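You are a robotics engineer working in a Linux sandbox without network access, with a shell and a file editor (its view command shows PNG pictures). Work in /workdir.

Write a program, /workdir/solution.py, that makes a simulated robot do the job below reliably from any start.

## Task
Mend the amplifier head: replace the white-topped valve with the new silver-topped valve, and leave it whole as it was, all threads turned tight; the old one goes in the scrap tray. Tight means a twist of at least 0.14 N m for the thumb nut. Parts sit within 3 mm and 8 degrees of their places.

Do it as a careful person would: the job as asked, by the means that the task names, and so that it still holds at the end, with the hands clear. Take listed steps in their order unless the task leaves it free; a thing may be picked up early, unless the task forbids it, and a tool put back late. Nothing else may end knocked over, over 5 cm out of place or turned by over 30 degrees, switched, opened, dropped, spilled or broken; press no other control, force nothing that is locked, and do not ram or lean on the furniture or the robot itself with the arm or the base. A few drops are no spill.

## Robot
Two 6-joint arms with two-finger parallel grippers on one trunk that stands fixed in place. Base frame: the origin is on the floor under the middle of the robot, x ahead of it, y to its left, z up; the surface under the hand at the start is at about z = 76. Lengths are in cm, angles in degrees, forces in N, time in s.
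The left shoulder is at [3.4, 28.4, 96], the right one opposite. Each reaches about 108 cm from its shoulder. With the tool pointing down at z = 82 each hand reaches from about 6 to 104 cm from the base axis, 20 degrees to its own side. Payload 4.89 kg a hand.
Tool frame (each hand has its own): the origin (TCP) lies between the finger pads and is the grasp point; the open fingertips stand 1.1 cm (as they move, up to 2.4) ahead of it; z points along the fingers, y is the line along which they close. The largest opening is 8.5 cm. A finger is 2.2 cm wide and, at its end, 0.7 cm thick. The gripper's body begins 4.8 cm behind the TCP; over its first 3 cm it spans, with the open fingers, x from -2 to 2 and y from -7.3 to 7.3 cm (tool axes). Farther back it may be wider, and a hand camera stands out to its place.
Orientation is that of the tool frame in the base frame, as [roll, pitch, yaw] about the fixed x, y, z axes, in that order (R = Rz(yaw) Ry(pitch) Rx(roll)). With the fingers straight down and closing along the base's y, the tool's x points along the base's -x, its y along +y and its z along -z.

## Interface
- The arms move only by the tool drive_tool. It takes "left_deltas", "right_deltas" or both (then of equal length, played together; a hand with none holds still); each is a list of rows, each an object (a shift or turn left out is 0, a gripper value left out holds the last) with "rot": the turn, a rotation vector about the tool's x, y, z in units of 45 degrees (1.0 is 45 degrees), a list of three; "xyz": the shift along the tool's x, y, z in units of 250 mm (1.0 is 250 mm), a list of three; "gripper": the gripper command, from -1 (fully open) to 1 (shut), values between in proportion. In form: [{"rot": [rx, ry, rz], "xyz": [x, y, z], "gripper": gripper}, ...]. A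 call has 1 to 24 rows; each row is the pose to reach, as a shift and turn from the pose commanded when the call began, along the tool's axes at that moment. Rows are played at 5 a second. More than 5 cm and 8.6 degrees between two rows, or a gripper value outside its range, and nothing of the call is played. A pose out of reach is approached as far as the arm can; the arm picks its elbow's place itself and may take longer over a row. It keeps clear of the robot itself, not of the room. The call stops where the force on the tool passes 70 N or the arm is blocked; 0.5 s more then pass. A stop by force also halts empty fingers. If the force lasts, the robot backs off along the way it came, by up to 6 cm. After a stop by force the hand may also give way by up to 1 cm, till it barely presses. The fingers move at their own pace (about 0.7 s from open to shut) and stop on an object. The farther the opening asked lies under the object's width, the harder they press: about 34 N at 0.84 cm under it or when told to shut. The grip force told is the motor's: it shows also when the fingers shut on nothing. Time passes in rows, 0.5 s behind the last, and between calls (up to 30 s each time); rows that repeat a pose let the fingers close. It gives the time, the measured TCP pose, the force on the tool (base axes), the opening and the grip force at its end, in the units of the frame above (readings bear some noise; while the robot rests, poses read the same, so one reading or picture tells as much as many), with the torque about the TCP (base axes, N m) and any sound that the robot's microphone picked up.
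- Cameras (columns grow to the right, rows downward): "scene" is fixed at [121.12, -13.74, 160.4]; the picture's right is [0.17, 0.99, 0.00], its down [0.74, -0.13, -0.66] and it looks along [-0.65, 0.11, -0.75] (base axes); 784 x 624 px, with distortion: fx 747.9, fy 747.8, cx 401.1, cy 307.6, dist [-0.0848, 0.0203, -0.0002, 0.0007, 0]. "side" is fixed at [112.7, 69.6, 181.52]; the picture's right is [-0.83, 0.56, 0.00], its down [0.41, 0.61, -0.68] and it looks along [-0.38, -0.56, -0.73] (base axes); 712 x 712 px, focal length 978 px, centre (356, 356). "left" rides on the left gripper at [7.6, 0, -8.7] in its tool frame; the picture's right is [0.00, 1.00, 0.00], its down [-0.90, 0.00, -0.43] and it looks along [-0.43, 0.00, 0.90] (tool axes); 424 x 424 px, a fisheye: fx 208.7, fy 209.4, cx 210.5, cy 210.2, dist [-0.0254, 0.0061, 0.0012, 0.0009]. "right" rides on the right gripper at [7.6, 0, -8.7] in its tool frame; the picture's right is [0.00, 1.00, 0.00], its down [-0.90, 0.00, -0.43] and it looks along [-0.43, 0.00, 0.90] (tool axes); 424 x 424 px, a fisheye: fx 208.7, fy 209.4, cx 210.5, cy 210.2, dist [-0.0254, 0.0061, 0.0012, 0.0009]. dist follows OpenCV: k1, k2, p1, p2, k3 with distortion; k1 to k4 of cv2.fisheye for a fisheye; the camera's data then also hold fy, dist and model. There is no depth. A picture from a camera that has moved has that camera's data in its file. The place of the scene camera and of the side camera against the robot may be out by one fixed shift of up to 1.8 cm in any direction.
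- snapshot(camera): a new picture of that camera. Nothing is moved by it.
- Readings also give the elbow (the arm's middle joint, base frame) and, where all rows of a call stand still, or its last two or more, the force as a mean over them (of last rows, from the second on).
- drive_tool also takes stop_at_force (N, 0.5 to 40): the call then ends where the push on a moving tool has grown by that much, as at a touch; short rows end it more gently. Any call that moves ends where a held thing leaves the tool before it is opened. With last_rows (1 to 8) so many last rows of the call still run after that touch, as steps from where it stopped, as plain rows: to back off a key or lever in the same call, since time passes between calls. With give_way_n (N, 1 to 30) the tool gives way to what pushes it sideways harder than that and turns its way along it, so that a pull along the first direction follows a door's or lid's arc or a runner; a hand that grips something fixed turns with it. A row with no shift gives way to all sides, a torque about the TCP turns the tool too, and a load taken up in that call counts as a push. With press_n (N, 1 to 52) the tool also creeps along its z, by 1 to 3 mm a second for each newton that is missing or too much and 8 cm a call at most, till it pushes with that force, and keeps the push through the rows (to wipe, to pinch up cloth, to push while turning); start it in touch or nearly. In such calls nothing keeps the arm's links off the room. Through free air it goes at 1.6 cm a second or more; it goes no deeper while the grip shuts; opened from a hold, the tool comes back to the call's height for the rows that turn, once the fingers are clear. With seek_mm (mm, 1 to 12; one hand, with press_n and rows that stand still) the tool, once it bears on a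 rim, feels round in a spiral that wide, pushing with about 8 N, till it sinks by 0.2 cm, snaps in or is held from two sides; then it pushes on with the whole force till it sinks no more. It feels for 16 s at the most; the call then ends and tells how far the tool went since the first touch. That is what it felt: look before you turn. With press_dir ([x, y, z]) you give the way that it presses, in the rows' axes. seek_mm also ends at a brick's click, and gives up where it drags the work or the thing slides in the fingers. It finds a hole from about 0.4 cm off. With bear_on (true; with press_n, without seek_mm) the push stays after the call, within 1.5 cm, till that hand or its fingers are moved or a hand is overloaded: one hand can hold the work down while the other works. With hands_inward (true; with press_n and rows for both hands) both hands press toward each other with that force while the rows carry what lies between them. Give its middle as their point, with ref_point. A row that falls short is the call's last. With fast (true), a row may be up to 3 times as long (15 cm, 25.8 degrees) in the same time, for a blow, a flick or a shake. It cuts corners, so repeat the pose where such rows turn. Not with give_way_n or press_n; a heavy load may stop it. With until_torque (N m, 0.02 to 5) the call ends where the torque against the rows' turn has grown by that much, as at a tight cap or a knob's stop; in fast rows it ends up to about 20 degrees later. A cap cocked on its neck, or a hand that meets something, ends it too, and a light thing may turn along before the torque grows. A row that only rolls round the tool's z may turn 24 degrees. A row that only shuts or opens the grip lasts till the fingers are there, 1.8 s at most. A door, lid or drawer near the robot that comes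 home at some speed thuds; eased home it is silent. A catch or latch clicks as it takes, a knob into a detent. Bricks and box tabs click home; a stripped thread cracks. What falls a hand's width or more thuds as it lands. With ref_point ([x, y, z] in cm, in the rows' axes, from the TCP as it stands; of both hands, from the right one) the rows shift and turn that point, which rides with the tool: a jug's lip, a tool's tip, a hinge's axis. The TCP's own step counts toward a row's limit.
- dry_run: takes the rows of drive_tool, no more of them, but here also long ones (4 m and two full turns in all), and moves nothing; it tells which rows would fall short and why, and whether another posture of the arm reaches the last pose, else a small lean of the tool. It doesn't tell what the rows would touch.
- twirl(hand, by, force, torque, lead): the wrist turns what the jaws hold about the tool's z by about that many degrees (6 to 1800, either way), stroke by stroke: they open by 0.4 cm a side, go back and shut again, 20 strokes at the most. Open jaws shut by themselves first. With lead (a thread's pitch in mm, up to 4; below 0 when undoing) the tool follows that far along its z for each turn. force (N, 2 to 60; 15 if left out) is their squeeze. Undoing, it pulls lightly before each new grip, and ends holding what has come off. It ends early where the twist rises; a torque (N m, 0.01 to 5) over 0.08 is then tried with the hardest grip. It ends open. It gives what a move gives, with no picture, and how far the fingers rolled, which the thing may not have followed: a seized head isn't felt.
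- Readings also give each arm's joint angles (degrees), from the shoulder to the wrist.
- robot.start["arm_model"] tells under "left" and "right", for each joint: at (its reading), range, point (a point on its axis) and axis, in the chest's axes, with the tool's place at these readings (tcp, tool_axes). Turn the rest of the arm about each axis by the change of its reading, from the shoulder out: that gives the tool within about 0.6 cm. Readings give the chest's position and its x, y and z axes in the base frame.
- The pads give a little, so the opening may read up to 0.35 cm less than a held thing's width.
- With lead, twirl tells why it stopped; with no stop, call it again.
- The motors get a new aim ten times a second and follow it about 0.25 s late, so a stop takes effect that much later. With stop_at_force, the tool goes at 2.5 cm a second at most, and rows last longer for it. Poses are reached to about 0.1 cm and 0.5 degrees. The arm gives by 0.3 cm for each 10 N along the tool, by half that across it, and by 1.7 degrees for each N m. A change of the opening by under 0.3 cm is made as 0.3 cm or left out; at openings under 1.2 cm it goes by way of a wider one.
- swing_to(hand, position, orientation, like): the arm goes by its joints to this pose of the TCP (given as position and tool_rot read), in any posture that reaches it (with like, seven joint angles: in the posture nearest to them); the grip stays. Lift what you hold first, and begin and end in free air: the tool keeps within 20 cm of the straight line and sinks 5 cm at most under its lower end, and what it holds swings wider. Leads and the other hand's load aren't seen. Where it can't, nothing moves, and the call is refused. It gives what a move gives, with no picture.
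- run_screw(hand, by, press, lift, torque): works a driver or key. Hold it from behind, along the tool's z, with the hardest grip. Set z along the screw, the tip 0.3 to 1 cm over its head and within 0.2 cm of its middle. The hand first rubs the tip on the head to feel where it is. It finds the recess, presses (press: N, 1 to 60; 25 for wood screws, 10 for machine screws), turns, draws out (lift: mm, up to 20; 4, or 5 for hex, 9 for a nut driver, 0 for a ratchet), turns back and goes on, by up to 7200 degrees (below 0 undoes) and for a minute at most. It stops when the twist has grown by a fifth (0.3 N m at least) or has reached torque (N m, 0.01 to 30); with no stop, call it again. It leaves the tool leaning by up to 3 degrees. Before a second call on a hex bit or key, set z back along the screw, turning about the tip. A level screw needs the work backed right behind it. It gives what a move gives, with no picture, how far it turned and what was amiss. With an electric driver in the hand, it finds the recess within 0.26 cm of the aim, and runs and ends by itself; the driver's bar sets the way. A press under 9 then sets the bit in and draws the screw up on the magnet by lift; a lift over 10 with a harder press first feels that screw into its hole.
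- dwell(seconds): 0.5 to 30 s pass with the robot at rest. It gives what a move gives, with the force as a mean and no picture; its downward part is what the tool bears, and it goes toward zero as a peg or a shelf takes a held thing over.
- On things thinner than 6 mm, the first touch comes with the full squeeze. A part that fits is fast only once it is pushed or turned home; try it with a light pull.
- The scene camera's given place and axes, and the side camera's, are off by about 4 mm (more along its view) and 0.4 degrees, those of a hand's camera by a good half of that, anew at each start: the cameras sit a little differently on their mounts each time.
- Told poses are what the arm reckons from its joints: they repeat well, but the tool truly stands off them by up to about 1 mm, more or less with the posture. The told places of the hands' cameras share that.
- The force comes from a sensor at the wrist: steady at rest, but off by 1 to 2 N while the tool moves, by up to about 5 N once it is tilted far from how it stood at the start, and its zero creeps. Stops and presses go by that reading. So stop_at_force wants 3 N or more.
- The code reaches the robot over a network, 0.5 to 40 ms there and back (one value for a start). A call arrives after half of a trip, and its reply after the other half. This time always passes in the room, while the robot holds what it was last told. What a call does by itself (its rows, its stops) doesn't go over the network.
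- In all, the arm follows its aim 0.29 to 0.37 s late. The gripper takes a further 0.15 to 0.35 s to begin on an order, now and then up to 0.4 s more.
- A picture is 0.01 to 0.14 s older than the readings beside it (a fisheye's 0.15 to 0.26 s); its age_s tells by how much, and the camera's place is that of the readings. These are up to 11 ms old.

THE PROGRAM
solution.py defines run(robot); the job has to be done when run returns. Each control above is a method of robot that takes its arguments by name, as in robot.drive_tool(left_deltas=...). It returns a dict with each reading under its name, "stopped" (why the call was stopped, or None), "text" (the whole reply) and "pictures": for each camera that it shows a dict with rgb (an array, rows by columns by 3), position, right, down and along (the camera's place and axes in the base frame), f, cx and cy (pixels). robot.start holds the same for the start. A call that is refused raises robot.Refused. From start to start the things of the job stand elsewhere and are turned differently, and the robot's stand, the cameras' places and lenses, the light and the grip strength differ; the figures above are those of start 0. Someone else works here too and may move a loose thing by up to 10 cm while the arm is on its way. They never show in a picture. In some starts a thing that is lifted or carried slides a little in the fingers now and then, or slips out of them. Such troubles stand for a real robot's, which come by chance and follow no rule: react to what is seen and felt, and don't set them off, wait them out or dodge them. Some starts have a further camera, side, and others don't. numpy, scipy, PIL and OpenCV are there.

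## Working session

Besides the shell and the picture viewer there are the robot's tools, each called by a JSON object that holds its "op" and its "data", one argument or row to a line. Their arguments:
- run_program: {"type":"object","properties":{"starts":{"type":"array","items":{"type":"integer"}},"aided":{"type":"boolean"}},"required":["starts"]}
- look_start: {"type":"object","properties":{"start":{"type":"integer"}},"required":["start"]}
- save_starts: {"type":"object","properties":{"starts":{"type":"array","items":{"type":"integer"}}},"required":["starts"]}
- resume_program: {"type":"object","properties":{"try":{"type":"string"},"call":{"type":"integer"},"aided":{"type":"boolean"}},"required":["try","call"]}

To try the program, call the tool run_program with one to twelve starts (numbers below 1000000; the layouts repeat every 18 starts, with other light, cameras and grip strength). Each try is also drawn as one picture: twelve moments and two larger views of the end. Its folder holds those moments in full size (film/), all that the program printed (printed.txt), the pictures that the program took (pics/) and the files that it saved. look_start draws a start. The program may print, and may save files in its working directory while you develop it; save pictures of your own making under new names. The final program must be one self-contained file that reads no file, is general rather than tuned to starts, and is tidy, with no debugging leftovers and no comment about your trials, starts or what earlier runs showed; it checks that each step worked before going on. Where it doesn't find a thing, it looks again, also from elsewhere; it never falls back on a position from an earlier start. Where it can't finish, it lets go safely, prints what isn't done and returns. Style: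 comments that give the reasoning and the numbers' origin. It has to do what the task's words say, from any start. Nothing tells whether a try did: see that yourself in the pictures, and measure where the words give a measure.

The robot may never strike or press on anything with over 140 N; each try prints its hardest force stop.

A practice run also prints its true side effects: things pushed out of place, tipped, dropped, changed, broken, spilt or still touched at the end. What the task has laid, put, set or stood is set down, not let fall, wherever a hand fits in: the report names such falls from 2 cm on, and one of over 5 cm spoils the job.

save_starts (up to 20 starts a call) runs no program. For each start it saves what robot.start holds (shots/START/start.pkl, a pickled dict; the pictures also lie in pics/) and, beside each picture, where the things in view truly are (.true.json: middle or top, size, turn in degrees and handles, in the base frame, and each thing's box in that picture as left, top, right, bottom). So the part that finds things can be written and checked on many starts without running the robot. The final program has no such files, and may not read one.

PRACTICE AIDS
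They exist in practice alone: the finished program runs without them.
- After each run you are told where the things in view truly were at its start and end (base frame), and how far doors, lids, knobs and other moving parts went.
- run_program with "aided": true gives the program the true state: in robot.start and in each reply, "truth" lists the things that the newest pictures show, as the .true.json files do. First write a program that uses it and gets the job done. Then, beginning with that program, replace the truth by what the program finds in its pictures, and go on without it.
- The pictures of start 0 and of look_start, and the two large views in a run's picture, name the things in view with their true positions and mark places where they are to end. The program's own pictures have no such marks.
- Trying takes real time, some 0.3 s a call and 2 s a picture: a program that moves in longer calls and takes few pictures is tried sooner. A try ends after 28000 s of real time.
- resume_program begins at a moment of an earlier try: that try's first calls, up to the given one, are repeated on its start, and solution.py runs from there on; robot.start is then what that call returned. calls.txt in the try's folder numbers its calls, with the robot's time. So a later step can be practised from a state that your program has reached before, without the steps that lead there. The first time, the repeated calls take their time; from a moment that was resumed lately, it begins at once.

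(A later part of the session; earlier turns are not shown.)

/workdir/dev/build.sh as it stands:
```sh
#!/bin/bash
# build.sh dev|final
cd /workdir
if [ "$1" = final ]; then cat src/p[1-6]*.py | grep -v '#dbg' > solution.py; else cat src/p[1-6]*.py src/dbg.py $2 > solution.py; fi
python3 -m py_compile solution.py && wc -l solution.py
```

```bash
cd /workdir; dev/build.sh final; grep -c dbg solution.py; diff solution.py /tmp/final3.py && echo same; sed -n 1,420p solution.py
```

```text
1722 solution.py
0
same
"""Swap the amplifier head's white-topped valve for the new silver-topped one.

Order of work: both thumb nuts off, cage off, old valve into the scrap tray, new valve stood
upright and pushed home, cage on, both nuts on and tight.

Only the hand cameras are used. They err together with the tool they ride on, and the error of
their mounts is worked out at the start by looking at the nuts from several sides. Heights and
seats are settled by touch. Units: cm, degrees, N, N m; base frame unless noted.
"""
import contextlib
import copy
import itertools
from dataclasses import dataclass, replace
from functools import cache, cached_property, partial

import cv2
import numpy as np
from scipy import ndimage, optimize
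from scipy.spatial.transform import Rotation

TABLE = 76.0              # the bench top, as the task gives it

# The parts' measures (heights in the base frame, with the parts in their places).
DECK_TOP = TABLE + 5.0
CAGE_LENGTH, CAGE_WIDTH, CAGE_HEIGHT = 13.4, 5.6, 8.0
CAGE_TOP = DECK_TOP + CAGE_HEIGHT
NUT_RADIUS, NUT_HEIGHT = 1.1, 1.1
NUT_TOP = CAGE_TOP + NUT_HEIGHT
STUD_TOP = TABLE + 14.2
STUD_OFFSET = 5.4         # studs and sockets lie on the amp's long axis, so far from its middle
SOCKET_OFFSET = 2.2
VALVE_LENGTH, GLASS_RADIUS, BASE_RADIUS, PINS_RADIUS = 8.0, 1.4, 1.6, 0.95
VALVE_TOP = TABLE + 12.2
TRAY_LENGTH, TRAY_WIDTH, TRAY_FLOOR = 14.0, 11.0, TABLE + 0.4
THREAD_PITCH_MM = 1.0

UP = np.array([0.0, 0.0, 1.0])


class Trouble(Exception):
    """A step could not be done."""


class Stuck(Trouble):
    """A thing is not to be found, or not to be had where it lies."""


class Again(Trouble):
    """A try has failed, and the thing has been put down for the next."""


class Lost(Again):
    """A thing is not in the fingers, or not where it was seen."""


# ------------------------------------------------------------------------------------ geometry

def turn(axis, degrees):
    return Rotation.from_euler(axis, degrees, degrees=True).as_matrix()


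def heading(degrees):
    """The level unit vector with this bearing."""
    return np.array([np.cos(np.radians(degrees)), np.sin(np.radians(degrees)), 0.0])


def bearing(vector):
    return float(np.degrees(np.arctan2(vector[1], vector[0])))


def wrap(degrees, period=360.0):
    return (degrees + period / 2) % period - period / 2


def at_height(point, z):
    return np.array([point[0], point[1], z], float)


def gap(a, b):
    """The level distance between two points."""
    return float(np.hypot(a[0] - b[0], a[1] - b[1]))


def lathe(*profile):
    """Points on a body of revolution about z, from (radius, height) pairs."""
    a = np.linspace(0, 2 * np.pi, 24, endpoint=False)
    return np.vstack([np.c_[r * np.cos(a), r * np.sin(a), np.full(a.size, h)] for r, h in profile])


def block(length, width, low, high, x=0.0, y=0.0):
    """Points on the top and the bottom of a box that stands over (x, y)."""
    return np.array([[x + along * length / 2, y + across * width / 2, z]
                     for along in np.linspace(-1, 1, 7) for across in (-1, 0, 1) for z in (low, high)])


def foot_of(points):
    """The point under the middle of a body, level with its lowest."""
    return at_height((points.min(axis=0) + points.max(axis=0)) / 2, points[:, 2].min())


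@dataclass(frozen=True, eq=False)
class Shape:
    """A body at rest, as a union of convex parts. Its origin is on its foot."""
    parts: list
    period: float = 180   # it looks the same after this turn about the vertical; 0 if round
    face: list = None     # the parts that show its colour, if not all do
    holes: tuple = ()     # round holes in its top, which place it finely: middle and radius
    grips: tuple = ()     # where the pads take it, closing along y: x, z and its width there
    heads: tuple = ()     # if it is not upright: the bearings that a quarter turn may bring to the top

    def tipped(self, axis, degrees, **changes):
        """The same body, come to rest on another side."""
        rotation = turn(axis, degrees)
        foot = foot_of(np.vstack(self.parts) @ rotation.T)
        parts, face = ([part @ rotation.T - foot for part in group] for group in (self.parts, self.face or self.parts))
        return Shape(parts, **{'face': face, **changes})


@dataclass(frozen=True)
class Thing:
    shape: Shape
    place: np.ndarray
    yaw: float = 0.0
    score: float = 0.0    # how well its outline fitted the picture, at most 1
    seated: bool = False  # in its place on the amp, where nobody moves it

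    def point(self, local):
        return self.place + np.asarray(local) @ turn('z', self.yaw).T

    def parts(self):
        return [self.point(part) for part in self.shape.parts]

    def face(self):
        return [self.point(part) for part in self.shape.face or self.shape.parts]

    @cached_property
    def points(self):
        return np.vstack(self.parts())

    @cached_property
    def top(self):
        return self.points[:, 2].max()

    def distance(self, points):
        """How far points are from the boxes round this thing's parts."""
        local = (points - self.place) @ turn('z', self.yaw)
        return np.min([np.linalg.norm(local - local.clip(part.min(axis=0), part.max(axis=0)), axis=-1)
                       for part in self.shape.parts], axis=0)


@dataclass(frozen=True)
class Pose:
    """A pose of the tool. At yaw 0 and lean 0 it points down with its camera toward the robot.

    A lean tips it about the line along which the fingers close, the wrist going toward the yaw's
    heading. The yaw is not wrapped, so that it also tells which way round the wrist is wound.
    """
    place: np.ndarray
    yaw: float = 0.0
    lean: float = 0.0

    @property
    def axes(self):
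        return turn('z', self.yaw) @ np.diag([-1.0, 1.0, -1.0]) @ turn('y', self.lean)

    def shifted(self, shift):
        return replace(self, place=self.place + shift)

    def at(self, z):
        return replace(self, place=at_height(self.place, z))

    def back(self, distance):
        """Drawn back along the fingers."""
        return self.shifted(-distance * self.axes[:, 2])

    def toward(self, other, share):
        return Pose(*(a + (b - a) * share for a, b in
                      ((self.place, other.place), (self.yaw, other.yaw), (self.lean, other.lean))))


# --------------------------------------------------------------------------------------- shapes

# Seen from above, the glass mirrors the bench and only the dome shows the valve's own colour.
STANDING_VALVE = Shape([lathe((PINS_RADIUS, 0.0), (PINS_RADIUS, 1.0)), lathe((BASE_RADIUS, 1.0), (BASE_RADIUS, 2.9)),
                        lathe((GLASS_RADIUS, 2.9), (GLASS_RADIUS, 7.0), (1.15, 7.6), (0.6, VALVE_LENGTH))],
                       0, [lathe((1.35, 7.2), (1.0, 7.8), (0.6, VALVE_LENGTH))], grips=[(0.0, 5.6, 2 * GLASS_RADIUS)])
LYING_VALVE = STANDING_VALVE.tipped('y', 90, period=360, face=None, heads=[0], grips=[
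    *((x, 1.55, 2 * GLASS_RADIUS) for x in (1.2, 0.3, 2.2)), (-1.9, 1.55, 2 * BASE_RADIUS)])

# A nut's sides mirror the bench, too. Its grips let the fingertips end 0.2 cm over its foot; the one
# off its middle is for when it lies by a wall.
NUT = Shape([lathe((0.0, 0.0), (NUT_RADIUS, 0.0), (NUT_RADIUS, NUT_HEIGHT))], 0, [lathe((NUT_RADIUS, NUT_HEIGHT))],
            holes=[((0.0, 0.0, NUT_HEIGHT), 0.27)], grips=[(x, 0.9, 2 * NUT_RADIUS) for x in (0.0, 0.5)])
# It is turned over by way of its rim, in the corner of slanted pads so that these clear the bench.
NUT_UPSIDE_DOWN = replace(NUT, heads=range(0, 360, 45), grips=[NUT.grips[0], (0.15, 1.4, 2 * NUT_RADIUS)])
NUT_ON_RIM = NUT.tipped('y', 90, face=None, heads=[0], grips=[(x, 1.4, 2 * NUT_RADIUS) for x in (0.0, 0.7)])

# Of the cage there show the lid, the frame round its open bottom and the bars between them.
CAGE_FRAME = [block(CAGE_LENGTH, CAGE_WIDTH, CAGE_HEIGHT - 1.4, CAGE_HEIGHT),
              *(block(CAGE_LENGTH, 0.3, 0.0, 0.55, y=y) for y in (-2.65, 2.65)),
              *(block(0.3, CAGE_WIDTH, 0.0, 0.55, x=x) for x in (-6.55, 6.55)),
              *(block(0.3, 0.3, 0.0, CAGE_HEIGHT, x, y) for x in (-6.55, 6.55) for y in (-2.65, 2.65)),
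              *(block(0.1, 0.1, 0.0, CAGE_HEIGHT, x, y) for x in (-6.55, 6.55) for y in (-0.85, 0.85)),
              *(block(0.1, 0.1, 0.0, CAGE_HEIGHT, x, y)
                for x in (-4.3, -3.25, -1.1, 0, 1.1, 3.25, 4.3) for y in (-2.65, 2.65))]
CAGE = Shape([block(CAGE_LENGTH, CAGE_WIDTH, 0.0, CAGE_HEIGHT)], 180, CAGE_FRAME, grips=[(0.0, 6.3, CAGE_WIDTH)],
             holes=[((x, 0.0, CAGE_HEIGHT), 0.42) for x in (-STUD_OFFSET, STUD_OFFSET)])
# It is too long to be gripped endwise, so from its side or its back it is righted by way of its end.
CAGE_ON_END = CAGE.tipped('y', 90, period=360, heads=[0], grips=[(2.8, 10.0, CAGE_WIDTH)])
CAGE_ON_SIDE = CAGE.tipped('x', 90, period=360, heads=[0, 180], grips=[(x, 4.8, CAGE_HEIGHT) for x in (0.0, 2.5, -2.5)])
CAGE_ON_BACK = CAGE.tipped('x', 180, heads=[0, 180], grips=[(x, 7.0, CAGE_WIDTH) for x in (0.0, 2.5, -2.5)])

HOLDER = Shape([block(7.0, 7.0, 0.0, 2.0)], 90, grips=[(0.0, 1.2, 7.0)])
TRAY = Shape([wall for one in (-1, 1) for wall in (block(TRAY_LENGTH, 0.3, 0.0, 2.8, y=one * (TRAY_WIDTH - 0.3) / 2),
                                                   block(0.3, TRAY_WIDTH, 0.0, 2.8, x=one * (TRAY_LENGTH - 0.3) / 2))],
             180, [block(TRAY_LENGTH, TRAY_WIDTH, 0.0, 2.8)])

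# The amp's fixed parts, about the middle between its studs: x to the robot's left, y toward the robot.
CHASSIS = Shape([block(26.0, 11.0, 0.0, DECK_TOP - TABLE), block(12.0, 1.4, 1.5, 3.5, 4.0, 6.2)])   # with its knobs
TRANSFORMERS = {'right': Shape([block(4.3, 6.0, 0.0, 4.15)]), 'left': Shape([block(4.3, 6.0, 0.0, 5.15)])}
STUD = Shape([block(0.6, 0.6, 0.0, STUD_TOP - DECK_TOP)])

# -------------------------------------------------------------------------------------- vision

class View:
    """A picture of a hand camera, with the camera's pose and lens."""

    def __init__(self, picture):
        self.picture = picture
        self.position = np.array(picture['position'], float)
        self.axes = np.array([picture['right'], picture['down'], picture['along']], float).T
        smooth = cv2.GaussianBlur(picture['rgb'].astype(np.float32), (0, 0), 0.6)     # takes out the grain
        # Exposure differs from picture to picture: scale it so that the bench's wood has a chroma of 100.
        hue, chroma, _ = tints(smooth[::4, ::4].copy())
        wood = chroma[(np.abs(hue - 25) < 10) & (chroma > 40)]
        self.rgb = smooth * 100 / (np.percentile(wood, 70) if wood.size > 100 else 100)

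    def mounted(self, error):
        """This view with its told pose corrected: a shift and a turn (degrees) in the camera's axes."""
        view = copy.copy(self)
        view.position = self.position + self.axes @ error[:3]
        view.axes = self.axes @ Rotation.from_rotvec(error[3:], degrees=True).as_matrix()
        return view

    def angles(self, points):
        """Fisheye picture coordinates of points, in focal lengths from the centre."""
        x, y, z = np.moveaxis((np.asarray(points, float) - self.position) @ self.axes, -1, 0)
        r = np.hypot(x, y) + 1e-9
        theta = np.arctan2(r, z)
        scale = theta * np.polyval([*self.picture['dist'][::-1], 1.0], theta ** 2) / r
        return x * scale, y * scale

    def sees(self, points):
        """Whether points lie in the picture and clear of the open gripper that fills its foot."""
        a, b = self.angles(points)
        between_fingers = (np.abs(a) < 0.27) & (b < 0.55)
        return (np.maximum(np.abs(a), np.abs(b)) < 0.99) & (np.hypot(a, b) < 1.08) & ((b < 0.13) | between_fingers)

    def colours(self, points):
        """The colours at a two-dimensional array of points."""
        a, b = self.angles(points)
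        p = self.picture
        return cv2.remap(self.rgb, (p['cx'] + p['f'] * a).astype(np.float32),
                         (p['cy'] + p['fy'] * b).astype(np.float32), cv2.INTER_CUBIC).clip(0, None)

    def slope(self, points):
        """How far points lie to the side for each cm that they lie below the camera."""
        rays = points - self.position
        return np.hypot(rays[..., 0], rays[..., 1]) / -rays[..., 2]

    def cast(self, points, z):
        """Where the sight lines through points meet the level plane at z."""
        rays = points - self.position
        return self.position + rays * ((z - self.position[2]) / np.minimum(rays[..., 2:], -1e-3))


class Patch:
    """A square of a level plane, cut into cells: rows run along x, columns along y."""

    def __init__(self, centre, half, cell):
        self.centre, self.cell, self.n = np.asarray(centre, float), cell, int(np.ceil(half / cell))
        steps = np.arange(-self.n, self.n + 1) * cell
        x, y = np.meshgrid(steps, steps, indexing='ij')
        self.points = self.centre + np.dstack([x, y, np.zeros_like(x)])

    def point(self, row, column):
        return self.centre + np.array([row - self.n, column - self.n, 0.0]) * self.cell

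    def index(self, points):
        """The rows and the columns of the cells under points."""
        return tuple(np.round((points - self.centre)[:, :2] / self.cell + self.n).astype(int).clip(0, 2 * self.n).T)

    def cover(self, parts, view=None):
        """The cells that convex parts hide from a view, or without one that they stand over."""
        size = 2 * self.n + 1
        mask = np.zeros((3 * size, 3 * size), np.uint8)                # drawn finer, for true edges
        for part in parts:
            flat = part if view is None else view.cast(part, self.centre[2])
            cells = np.clip((flat - self.centre)[:, 1::-1] / self.cell + self.n, -2000, 2000)
            cv2.fillConvexPoly(mask, cv2.convexHull(np.round(3 * cells + 1).astype(np.int32)), 255)
        return cv2.resize(mask, (size, size), interpolation=cv2.INTER_AREA).astype(np.float32) / 255


def ramp(value, no, yes):
    """-1 at no, 1 at yes and in proportion between."""
    return np.clip(2 * (value - no) / (yes - no) - 1, -1, 1)


def tints(rgb):
    """Hue (degrees, -180 to 180), chroma (largest less smallest channel) and value (the largest)."""
    hue, _, value = np.moveaxis(cv2.cvtColor(rgb, cv2.COLOR_RGB2HSV), -1, 0)
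    return wrap(hue), np.ptp(rgb, axis=-1), value


# Each colour test gives -1 (no) to 1 (yes). Its limits lie between these typical colours:
#            bench   deck   tray   holder  brass   floor, cork   cage, valve   white top
#   hue        25      3     52      45    32-45       30
#   chroma   70-120   90    150      80    40-150     30-55      under 20      under 45
#   value     130    120    210     210    60-220      70         30-100       160-220

def is_red(rgb):
    hue, chroma, _ = tints(rgb)
    return np.minimum(ramp(np.abs(hue), 16, 9), ramp(chroma, 20, 40))


def is_yellow(rgb):
    hue, chroma, _ = tints(rgb)
    return np.minimum(ramp(np.abs(hue - 55), 21, 14), ramp(chroma, 45, 70))


def is_pale(rgb):
    hue, chroma, value = tints(rgb)
    return np.minimum.reduce([ramp(np.abs(hue - 55), 25, 19), ramp(chroma / (value + 1), 0.72, 0.6),
                              ramp(value, 90, 130)])


def is_grey(rgb):
    _, chroma, value = tints(rgb)
    return np.minimum(ramp(chroma, 60, 20), np.maximum(ramp(value, 170, 130), ramp(chroma, 30, 15)))


def is_white(rgb):
    _, chroma, value = tints(rgb)
    return np.minimum(ramp(value - chroma, 70, 120), ramp(chroma / (value + 1), 0.38, 0.28))


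def is_grey_or_white(rgb):
    return np.maximum(is_grey(rgb), is_white(rgb))


def is_brass(rgb):
    """Dull brass is only a little yellower than wood, whose hue is 18 + value / 17, give or take 2."""
    hue, chroma, value = tints(rgb)
    return np.minimum.reduce([ramp(hue - 18 - value / 17, 2, 6), ramp(hue, 73, 65),
                              ramp(chroma / (value + 15), 0.3, 0.5)])


def is_bench(rgb):
    """Cork is 4 degrees or more yellower than the wood round it, and greyer."""
    hue, chroma, value = tints(rgb)
    tint, wood = hue - value / 17, (np.abs(hue - 25) < 10) & (chroma > 62)
    return np.minimum.reduce([ramp(np.abs(tint - np.median(tint[wood])), 5.5, 2.5), ramp(chroma, 56, 70),
                              ramp(chroma / (value + 1), 0.45, 0.55)])


def in_sight(view, patch, hidden):
    """1 over a patch, but 0 where the gripper or one of the known things is in the way."""
    parts = [part for thing in hidden for part in thing.parts()]
    return view.sees(patch.points) * (1 - patch.cover(parts, view))


def evidence(view, patch, colour, hidden=()):
    """A colour test over a patch; 0 where there is no telling."""
    return (colour(view.colours(patch.points)) * in_sight(view, patch, hidden)).astype(np.float32)


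def vertex(before, peak, after):
    """Where the parabola through three even samples peaks, in steps from the middle one."""
    return float(np.clip((before - after) / (2 * min(before - 2 * peak + after, -1e-9)), -0.5, 0.5))


def outline_scores(view, guess, colour, slack, turns, cell, hidden):
    """For each turn and shift of a thing: how well its outline has the colour just inside and none just
    outside (at most 1), and what share of the outline is in sight."""
    centre = at_height(guess.place, guess.face()[0][:, 2].mean())
    outline = view.cast(np.vstack(guess.face()), centre[2]) - centre
    stencil = Patch(centre, np.hypot(outline[:, 0], outline[:, 1]).max() + 9 * cell, cell)
    patch = Patch(centre, (stencil.n + slack - 0.5) * cell, cell)
    shown = in_sight(view, patch, hidden).astype(np.float32)
    picture = colour(view.colours(patch.points)).astype(np.float32) * shown
    scores = []
    for change in turns:
        mask = stencil.cover(replace(guess, yaw=guess.yaw + change).face(), view)
        rim = cv2.GaussianBlur(mask, (0, 0), 0.8) - cv2.GaussianBlur(mask, (0, 0), 3.5)
        rim /= np.abs(rim).sum()
        scores.append([cv2.matchTemplate(a, b, cv2.TM_CCORR) for a, b in ((picture, rim), (shown, np.abs(rim)))])
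    return np.swapaxes(scores, 0, 1)


def match_outline(views, guess, colour, reach, turns, cell, hidden):
    """Slide and turn a thing till its outline suits all the views best."""
    slack = int(np.ceil(reach / cell))
    scores, shown = np.mean([outline_scores(view, guess, colour, slack, turns, cell, hidden) for view in views], axis=0)
    best = np.unravel_index(scores.argmax(), scores.shape)
    fine = np.array(best, float)
    for axis, i in enumerate(best):
        if 0 < i < scores.shape[axis] - 1:
            fine[axis] += vertex(*(scores[best[:axis] + (i + k,) + best[axis + 1:]] for k in (-1, 0, 1)))
    shift = np.array([fine[1] - slack, fine[2] - slack, 0.0]) * cell
    change = np.interp(fine[0], np.arange(len(turns)), turns)
    # A thing that is partly hidden is judged by the rest, if that is most of it.
    return Thing(guess.shape, guess.place + shift, guess.yaw + change, float(scores[best] / max(shown[best], 0.7)))


def fit(views, guess, colour, hidden, reach):
    """The thing that lies within reach of a guess, turned any way: first roughly, then finely."""
    period = guess.shape.period
    rough = match_outline(views, guess, colour, reach, np.arange(0, max(period, 1), 7.5), 0.2, hidden)
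    fine = match_outline(views, rough, colour, 0.6, np.arange(-8, 9, 2) if period else [0], 0.08, hidden)
    if fine.shape.holes:                                 # the one most nearly under the camera
```

```bash
cd /workdir; sed -n 420,860p solution.py
```

```text
    if fine.shape.holes:                                 # the one most nearly under the camera
        middle, radius = min(((fine.point(local), radius) for local, radius in fine.shape.holes),
                             key=lambda hole: gap(hole[0], views[0].position))
        fine = replace(fine, place=fine.place + fit_disc(views[0], middle, radius, 0.4)[0] - middle)
    return replace(fine, score=rough.score)              # the rough score depends less on the sharpness


def search(view, shape, colour, hidden, around, most, half=24.0):
    """Fits of a shape at the spots round a place on its floor that show most of its colour, the best first."""
    face = shape.face or shape.parts
    width, length = sorted(np.ptp(np.vstack(face), axis=0)[:2])
    patch = Patch(around + UP * face[0][:, 2].mean(), half, 0.3)
    share = cv2.GaussianBlur(evidence(view, patch, colour, hidden).clip(0, 1), (0, 0), width / 3 / patch.cell)
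    # Taking off a wider blur keeps spots of the thing's size and drops large areas such as the floor.
    spots = share - cv2.GaussianBlur(share, (0, 0), length / 2 / patch.cell)
    peaks = np.argwhere((spots == ndimage.maximum_filter(spots, int(length / patch.cell))) & (spots > 0.05))
    peaks = sorted(peaks, key=lambda peak: -spots[tuple(peak)])[:most]
    guesses = [Thing(shape, at_height(patch.point(*peak), around[2])) for peak in peaks]
    fits = [fit([view], guess, colour, hidden, length / 2.5) for guess in guesses]
    return sorted(fits, key=lambda thing: -thing.score)


def find_deck(view):
    """The middle of the largest red area at the height of the amp's deck, or None."""
    patch = Patch([65.0, 0.0, DECK_TOP], 45, 0.5)        # all that the hands can reach
    red = evidence(view, patch, is_red) > 0
    labels, count = ndimage.label(ndimage.binary_closing(red, iterations=3))
    if not count:
        return None
    largest = labels == 1 + np.bincount(labels.ravel())[1:].argmax()
    if largest.sum() * patch.cell ** 2 < 40:             # a seventh of the deck; more than any red tool
        return None
    return patch.point(*cv2.minAreaRect(np.argwhere(largest).astype(np.float32))[0])


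def fit_disc(view, guess, radius, reach):
    """The middle of a level disc near guess, and the colour step that shows all round its edge."""
    a = np.linspace(0, 2 * np.pi, 48, endpoint=False)
    spokes = np.c_[np.cos(a), np.sin(a), np.zeros(a.size)]
    centre = np.asarray(guess, float)
    for half, cell in ((reach, 0.08), (0.1, 0.015)):
        centres = Patch(centre, half, cell).points.reshape(-1, 1, 3)
        inner, outer = (view.colours(centres + spokes * (radius + d)) for d in (-0.07, 0.07))
        # The root keeps a few strong edges from outweighing a weak but whole circle.
        steps = np.sqrt(np.linalg.norm(inner - outer, axis=-1) / (inner + outer + 10).sum(axis=-1))
        best = steps.mean(axis=1).argmax()
        centre = centres[best, 0]
    return centre, float(np.percentile(steps[best], 30) ** 2)


def find_nut_pair(view, around):
    """The tops of the two nuts on the cage, known by their distance apart; None if not seen."""
    nuts = [nut for nut in search(view, NUT, is_brass, (), at_height(around, CAGE_TOP), 10, 14.0) if nut.score > 0.7]
    pairs = [(a, b) for a, b in itertools.combinations(nuts, 2) if abs(gap(a.place, b.place) - 2 * STUD_OFFSET) < 0.7]
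    if not pairs:
        return None
    best = max(pairs, key=lambda pair: pair[0].score + pair[1].score)
    return sorted((at_height(nut.place, NUT_TOP) for nut in best), key=lambda top: top[1])


def solve_mount(views, nuts):
    """The camera's mount error and the nuts' places that make the views of the nuts agree.

    A turn of the wrist takes the camera's error round with it while the nuts stay, and that tells
    the two apart. None if the nuts are seen too seldom or the views do not come to agree.
    """
    sightings = []
    for view in views:
        for i, nut in enumerate(nuts):
            if view.sees(nut + lathe((NUT_RADIUS + 0.5, 0.0))).all():
                centre, step = fit_disc(view, nut, NUT_RADIUS, 0.9)
                if step > 0.03:
                    sightings.append((view, i, np.array(view.angles(centre))))

    def misses(x):
        tops = x[6:].reshape(2, 3)
        return np.array([(view.mounted(x[:6]).angles(tops[i]) - seen) * np.linalg.norm(tops[i] - view.position)
                         for view, i, seen in sightings])

    def residuals(x):
        tops = x[6:].reshape(2, 3)
        # Each by its likely size: a sighting 0.02 cm (far-off ones count for less); the mount and
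        # the told heights as the task gives them.
        scaled = misses(x).ravel() / 0.02
        return np.r_[scaled / (1 + (scaled / 3) ** 2) ** 0.25, x[:6] / [0.25, 0.25, 0.45, 0.25, 0.25, 0.25],
                     (tops[:, 2].mean() - NUT_TOP) / 0.1, (tops[0, 2] - tops[1, 2]) / 0.03,
                     (gap(*tops) - 2 * STUD_OFFSET) / 0.02]

    if len(sightings) < 5 or len({i for _, i, _ in sightings}) < 2:
        return None
    x = optimize.least_squares(residuals, np.r_[np.zeros(6), np.ravel(nuts)]).x
    return (x[:6], x[6:].reshape(2, 3)) if np.median(np.linalg.norm(misses(x), axis=1)) < 0.08 else None


def top_end_first(views, valve):
    """A lying valve with its yaw toward its top, or with no score if it is some other dark rod.

    The glass is 1.5 to 2.5 times as light as the black base; a tool's handle is even within a quarter.
    """
    def lightness(yaw, start, end):
        along, across = np.meshgrid(np.linspace(start, end, 6), np.linspace(-0.8, 0.8, 9))
        skin = along[..., None] * heading(yaw) + across[..., None] * heading(yaw + 90)
        return np.median([view.colours(valve.place + UP * (BASE_RADIUS + 1.0) + skin).min(axis=-1) for view in views])

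    step, yaw = max((lightness(yaw, 0.0, 1.9) / (lightness(yaw, -2.1, -1.4) + 1), yaw)
                    for yaw in (valve.yaw, valve.yaw + 180))
    return replace(valve, yaw=yaw, score=valve.score if step > 1.3 else 0.0)


WHITE = 80.0              # a white dome reaches 160 or more, a silvered one under 40


def whiteness(view, valve):
    """The brightness that most of a valve's dome reaches; a silvered one is dark but for its glints."""
    spot = [3.0, 0.0, BASE_RADIUS + 1.1] if valve.shape is LYING_VALVE else [0.0, 0.0, VALVE_LENGTH - 0.5]
    dome = view.colours(Patch(valve.point(spot), 0.5, 0.1).points)
    return float(np.percentile(dome.min(axis=-1), 30))


def follow_tray(view, tray):
    """The tray near its last place, as a loaded hand sees it; its score is the yellow area (cm2) that it covers.

    Fingers and valve hide most of its outline. They are grey, so here grey counts neither for nor against.
    """
    centre, cell, turns = at_height(tray.place, tray.top - 1.0), 0.3, np.arange(-30, 31, 5)
    spots, stencil = Patch(tray.place, 12.0, cell).points, Patch(centre, 12.0, cell)     # it is moved by 10 cm at most
    colours = view.colours(Patch(centre, 24.0, cell).points)
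    votes = (is_yellow(colours) * (is_grey_or_white(colours) < 0)).astype(np.float32)
    masks = (stencil.cover(replace(tray, yaw=tray.yaw + change).face(), view) for change in turns)
    scores = np.array([cv2.matchTemplate(votes, mask, cv2.TM_CCORR) for mask in masks]) * cell ** 2
    scores -= 0.5 * np.linalg.norm(spots - tray.place, axis=-1)                          # in doubt it has stayed
    k, row, column = np.unravel_index(scores.argmax(), scores.shape)
    return Thing(TRAY, spots[row, column], tray.yaw + turns[k], float(scores.max()))


def filled_area(view, tray):
    """How much of a tray's floor (cm2) is covered by something that is not yellow."""
    patch = Patch(at_height(tray.place, TRAY_FLOOR + BASE_RADIUS), 9.0, 0.2)
    inside = patch.cover([tray.point(block(TRAY_LENGTH - 2.0, TRAY_WIDTH - 2.0, 0.0, 0.0))])
    return float((inside * (evidence(view, patch, is_yellow) < 0)).sum() * patch.cell ** 2)

# ---------------------------------------------------------------------------------------- hands

WIDE_OPEN = 8.5
TRAVEL_HEIGHT = STUD_TOP + 5.0        # the fingertips, 2.4 cm under the TCP, clear the highest thing
PAD = 0.7                             # a thing is gripped this far up from the fingertips


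def fingertip(opening):
    """How far the fingertips stand ahead of the TCP; they swing forward as they close."""
    return float(np.interp(opening, [2.2, 3.2, 6.0, WIDE_OPEN], [2.35, 2.29, 1.84, 1.05]))


@cache
def gripper_balls(opening):
    """The gripper as balls in the tool frame: rows of x, y, z and radius."""
    balls = [(7.6, 0, -8.7, 2.5), (4, 0, -9.5, 2.5)]                             # camera and bracket
    balls += [(0, 0, z, 4.5) for z in (-10, -14, -18)]                           # body and flange
    for side in (-1, 1):
        balls += [(-4.6, side * 0.9, z, 0.8) for z in (-8.7, -10.5, -12.3)]      # the box opposite the camera
        inner = opening / 2
        balls += [(x, side * (inner + 0.35), fingertip(opening) - 0.35 - back, 0.35)
                  for x in (-0.75, 0, 0.75) for back in (0, 0.7, 1.4)]           # fingertips
        balls += [(0, side * (inner + 0.7), fingertip(opening) - 3.3, 1.1),      # fingers and their links
                  (0, side * (inner + 1.3), fingertip(opening) - 5.0, 1.6),
                  (0, side * 5.3, -6.8, 2.0), (0, side * 2.0, -6.8, 2.0)]
    return np.array(balls, float)


def clearance(centres, radii, things):
    """The least distance from a set of balls to any of the things; leading axes are kept."""
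    least = np.full(centres.shape[:-2], np.inf)
    for thing in things:
        least = np.minimum(least, (thing.distance(centres) - radii).min(axis=-1))
    return least


class Hand:
    """One arm with its gripper and camera."""

    # From robot.start['arm_model']: upper arm plus forearm less a little, as a straight elbow
    # follows badly; the wrist's three links; the last joint's range less a little.
    STRETCH, WRIST_ASIDE, WRIST_LINK, WRIST_TO_TCP, ROLL_RANGE = 80.7, 13.4, 10.0, 24.2, 165.0
    CROSSING = 20.0       # how far past the robot's middle it may work: 25 cm short of the resting hand

    def __init__(self, robot, name):
        self.robot, self.name = robot, name
        self.side = 1 if name == 'left' else -1
        self.base = np.add(robot.start['chest position'], robot.start['arm_model'][name]['point'][0])
        self.rest = Pose(np.array([48.0, 45.0 * self.side, TABLE + 34]))        # out of the other's way
        self.mount = np.zeros(6)      # its camera's error
        self.studs = None             # the right and the left nut's top, as this arm reckons them
        self.held_width = None
        self.heard = ''               # all sounds so far
        self.read(robot.start)
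        self.resume()

    @property
    def stud(self):
        """Where the stud on this hand's side comes out of the cage."""
        return at_height(self.studs[int(self.side > 0)], CAGE_TOP)

    # ---- what the arm can do

    def wrist(self, pose):
        """For a pose: the bearing of the arm, the wrist's two joints, and the last joint's angle."""
        axes = pose.axes
        second = pose.place - self.WRIST_TO_TCP * axes[:, 2]
        aside = np.arcsin(min(1.0, self.WRIST_ASIDE / gap(second, self.base)))
        arm = bearing(second - self.base) + self.side * np.degrees(aside)
        link = np.cross(axes[:, 2], heading(arm + 90))
        link /= np.linalg.norm(link)
        roll = pose.yaw - arm
        roll += wrap(bearing(-link @ axes) - roll)
        return arm, second - self.WRIST_LINK * link, second, roll

    def overreach(self, pose):
        arm, first, _, _ = self.wrist(pose)
        return np.hypot((first - self.base) @ heading(arm), first[2] - self.base[2]) - self.STRETCH

    def reaches(self, pose, spare=0.0):
        _, first, second, roll = self.wrist(pose)
        return (self.overreach(pose) < -spare and abs(roll) < self.ROLL_RANGE - 5 * spare
                and max(-self.side * pose.place[1], -self.side * second[1]) < self.CROSSING - spare
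                and first[2] > TABLE + 10)           # the joint's housing stays off the bench

    def unwound(self, pose):
        """The same pose, with the yaw that lies within the wrist's range."""
        arm = self.wrist(pose)[0]
        return replace(pose, yaw=arm + wrap(pose.yaw - arm))

    def drawn_in(self, pose):
        """The pose, brought nearer to the shoulder if it is out of reach."""
        while self.overreach(pose) > 0:
            pose = pose.shifted(0.5 * heading(bearing(self.base - pose.place)))
        return pose

    def balls(self, pose, opening):
        """Centres and radii of balls that fill gripper and wrist at a pose."""
        balls = gripper_balls(opening)
        _, first, second, _ = self.wrist(pose)
        return np.vstack([first, second, pose.place + balls[:, :3] @ pose.axes.T]), np.r_[7.0, 7.0, balls[:, 3]]

    # ---- readings

    def read(self, reply):
        self.reply = reply
        self.place = np.array(reply[f'{self.name}_position'], float)
        self.axes = Rotation.from_euler('xyz', reply[f'{self.name}_tool_rot'], degrees=True).as_matrix()
        self.width = reply[f'{self.name}_width']
        self.heard += f' {reply.get("heard") or ""}'
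        return reply

    def resume(self):
        """Go on from where the tool is. Rows count from the last aim, which a stop leaves about here."""
        self.aim = self.place, self.axes
        joints = self.reply[f'{self.name}_joint angles']
        wound = self.side * (joints[-1] - joints[0])         # the two arms mirror each other
        yaw = wound + wrap(bearing(self.axes[:, 1]) - 90 - wound)
        lean = np.degrees(np.arctan2(-self.axes[:, 2] @ heading(yaw), -self.axes[2, 2]))
        self.pose = Pose(self.place, yaw, lean)

    def look(self):
        self.play([self.pose] * 2)                   # the picture is up to 0.26 s old: be at rest
        picture = self.robot.snapshot(camera=self.name)['pictures'][self.name]
        return View(picture).mounted(self.mount)

    # ---- moves

    def rows(self, poses, opening=None):
        place, axes = self.aim
        grip = {} if opening is None else {'gripper': 1 - 2 * opening / WIDE_OPEN}
        rows, rot = [], np.zeros(3)
        for pose in poses:
            # Past half a turn the shortest rotation vector flips over: take the one that carries on.
            short = Rotation.from_matrix(axes.T @ pose.axes).as_rotvec(degrees=True)
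            long = short * (1 - 360 / max(np.linalg.norm(short), 1e-9))
            rot = long if np.linalg.norm(long - rot) < np.linalg.norm(short - rot) else short
            rows.append({'xyz': ((pose.place - place) @ axes / 25).tolist(), 'rot': (rot / 45).tolist(), **grip})
        return {f'{self.name}_deltas': rows}

    def can_carry(self, start, way):
        """Whether the arm can get to a pose and follow a way from there. The robot also knows its own body."""
        def some(poses, count):                      # 24 rows in all
            return [poses[k] for k in np.linspace(0, len(poses) - 1, count).round().astype(int)]

        rows = self.rows(some(self.way_to(start), 9) + some(way, 15))
        try:
            return 'fall short' not in self.robot.dry_run(**rows)['text']
        except self.robot.Refused:                   # more than two full turns in all
            return False

    def play(self, poses, opening=None, **options):
        """One call of drive_tool. Returns why it was stopped, or None."""
        reply = self.read(self.robot.drive_tool(**self.rows(poses, opening), **options))
        fell_short = 'out of reach' in reply['text']
        if reply['stopped'] or fell_short or 'press_n' in options or np.linalg.norm(self.place - poses[-1].place) > 0.4:
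            self.resume()
        else:
            self.pose, self.aim = poses[-1], (poses[-1].place, poses[-1].axes)
        if self.held_width and (self.width < self.held_width - 0.7 or 'left the tool' in (reply['stopped'] or '')):
            raise Lost('it has slipped out of the fingers')
        if fell_short:
            raise Trouble(f'the {self.name} hand does not reach far enough')
        return reply['stopped']

    def line(self, start, goal, step, roll_step=7.0):
        """Evenly spaced poses; a row may go 5 cm and 8.6 degrees."""
        swing = np.hypot((goal.yaw - start.yaw) / roll_step, (goal.lean - start.lean) / 7.0)
        count = int(np.ceil(max(np.linalg.norm(goal.place - start.place) / step, swing, 1)))
        return [start.toward(goal, k / count) for k in range(1, count + 1)]

    def follow(self, poses, opening=None, **options):
        for k in range(0, len(poses), 24):
            stopped = self.play(poses[k:k + 24], opening, **options)
            if stopped:
                return stopped
        return None

    def glide(self, poses, opening=None):
        """A move through free air."""
        stopped = self.follow(poses, opening)
        if stopped:
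            raise Trouble(f'the {self.name} hand was stopped: {stopped}')

    def move(self, goal, opening=None, step=2.0):
        self.glide(self.line(self.pose, goal, step), opening)

    def raised(self, pose, height):
        return self.drawn_in(pose.at(max(pose.place[2], height)))

    def way_to(self, goal, height=TRAVEL_HEIGHT):
        """The poses across at a safe height and down to a goal."""
        straight = self.line(self.raised(self.pose, height), self.raised(goal, height), 3.5)
        across = [self.drawn_in(pose) for pose in straight]
        return across + self.line(across[-1], goal, 3.0)

    def travel(self, goal, opening=WIDE_OPEN, height=TRAVEL_HEIGHT):
        """Take the empty hand to a goal. It rises before the fingers move."""
        if height > self.pose.place[2] + 0.3:
            self.move(self.raised(self.pose, height), step=4.0)
        self.glide(self.way_to(goal, height), opening)

    def feel(self, goal, force=4.0, step=0.2):
        """A slow straight move that ends at a touch. Returns whether there was one."""
        return self.follow(self.line(self.pose, goal, step), stop_at_force=force) is not None

    def true_up(self):
        """Let the next rows count from the measured pose, to make up for the millimetre that the joints lag."""
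        self.aim = self.place, self.axes

    def press(self, force, poses=None, **options):
        """Push straight down with a force, standing still or through poses."""
        return self.play(poses or [self.pose] * 4, press_n=force, press_dir=(-UP @ self.aim[1]).tolist(), **options)

    def seek(self, level, force, radius_mm):
        """If the held thing keeps the tool over a level, push it down, and if need be feel round for its hole."""
        if self.place[2] > level:
            self.press(force)                        # a mere rub in the hole's mouth can pass for a touch
        if self.place[2] > level:
            middle = self.pose
            if not self.press(force, seek_mm=radius_mm):     # a spiral that runs out ends to one side, under strain
                self.move(middle.at(self.place[2]))

    def open(self, opening):
        self.held_width = None
        self.play([self.pose] * 2, opening)

    def grasp(self, width):
        """Shut the fingers on a thing that is about so wide."""
        self.play([self.pose] * 2, 0.0)
        if abs(self.width - width) > 0.5:
            raise Lost(f'the fingers closed to {self.width} cm, not on the thing')
        self.held_width = self.width

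    def release(self, opening):
        """Let go and draw back along the fingers, slowly at first so as not to upset the thing."""
        self.open(opening)
        self.move(self.pose.back(2), step=0.5)
        self.move(self.drawn_in(self.pose.back(3)))

    def let_go(self):
        """End a grip that has failed. What is still between the fingers is first lowered till it rests."""
        if self.held_width:
            opening, self.held_width = min(self.held_width + 1.6, WIDE_OPEN), None
            self.play([self.pose] * 4)               # time for the fingers to shut on nothing
            if self.width > 0.5:
                self.held_width = self.width
                with contextlib.suppress(Lost):
                    self.feel(self.pose.at(TABLE + 1.0), step=0.5)
            self.release(opening)

    def twirl(self, by, **options):
        """Turn a nut along its thread. Returns why that ended (or '') and how far the fingers rolled."""
        self.held_width = None
        lead = THREAD_PITCH_MM if by > 0 else -THREAD_PITCH_MM
        reply = self.read(self.robot.twirl(hand=self.name, by=by, lead=lead, **options))
        self.resume()
        return reply['stopped'] or '', abs(reply.get('fingers rolled', 0.0))


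@dataclass(frozen=True, eq=False)
class Hold:
    """A way for a hand to grip a named thing where it lies."""
    hand: Hand
    name: str
    thing: Thing
    pose: Pose
    width: float
    sag: float = 0.0      # how far the thing may since have sunk in the fingers, by a touch that came early

    @property
    def opening(self):
        return min(self.width + 1.6, WIDE_OPEN)

    def carried(self, points, pose):
        """Where points of the thing come to when the hand takes it to a pose."""
        return pose.place + (points - self.pose.place) @ self.pose.axes @ pose.axes.T

    def load(self, pose):
        return self.carried(self.thing.points, pose)

    def at(self, pose):
        """The same hold, taken to a pose with the same lean."""
        thing = Thing(self.thing.shape, self.carried(self.thing.place, pose), self.thing.yaw + pose.yaw - self.pose.yaw)
        return replace(self, thing=thing, pose=pose)

    def onto(self, spot, turned=0.0, tipped=0.0):
        """The pose that rests the thing on a spot, turned about the vertical and tipped about the pads' line."""
        pose = Pose(spot, self.pose.yaw + turned, self.pose.lean + tipped)
        return self.hand.unwound(pose.shifted(spot - foot_of(self.load(pose))))


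# ---------------------------------------------------------------------------- what is on the bench

@dataclass(frozen=True)
class Sign:
    """How a shape is known in a picture."""
    colour: object
    least: float          # the score to reach: two thirds of a true fit's
```

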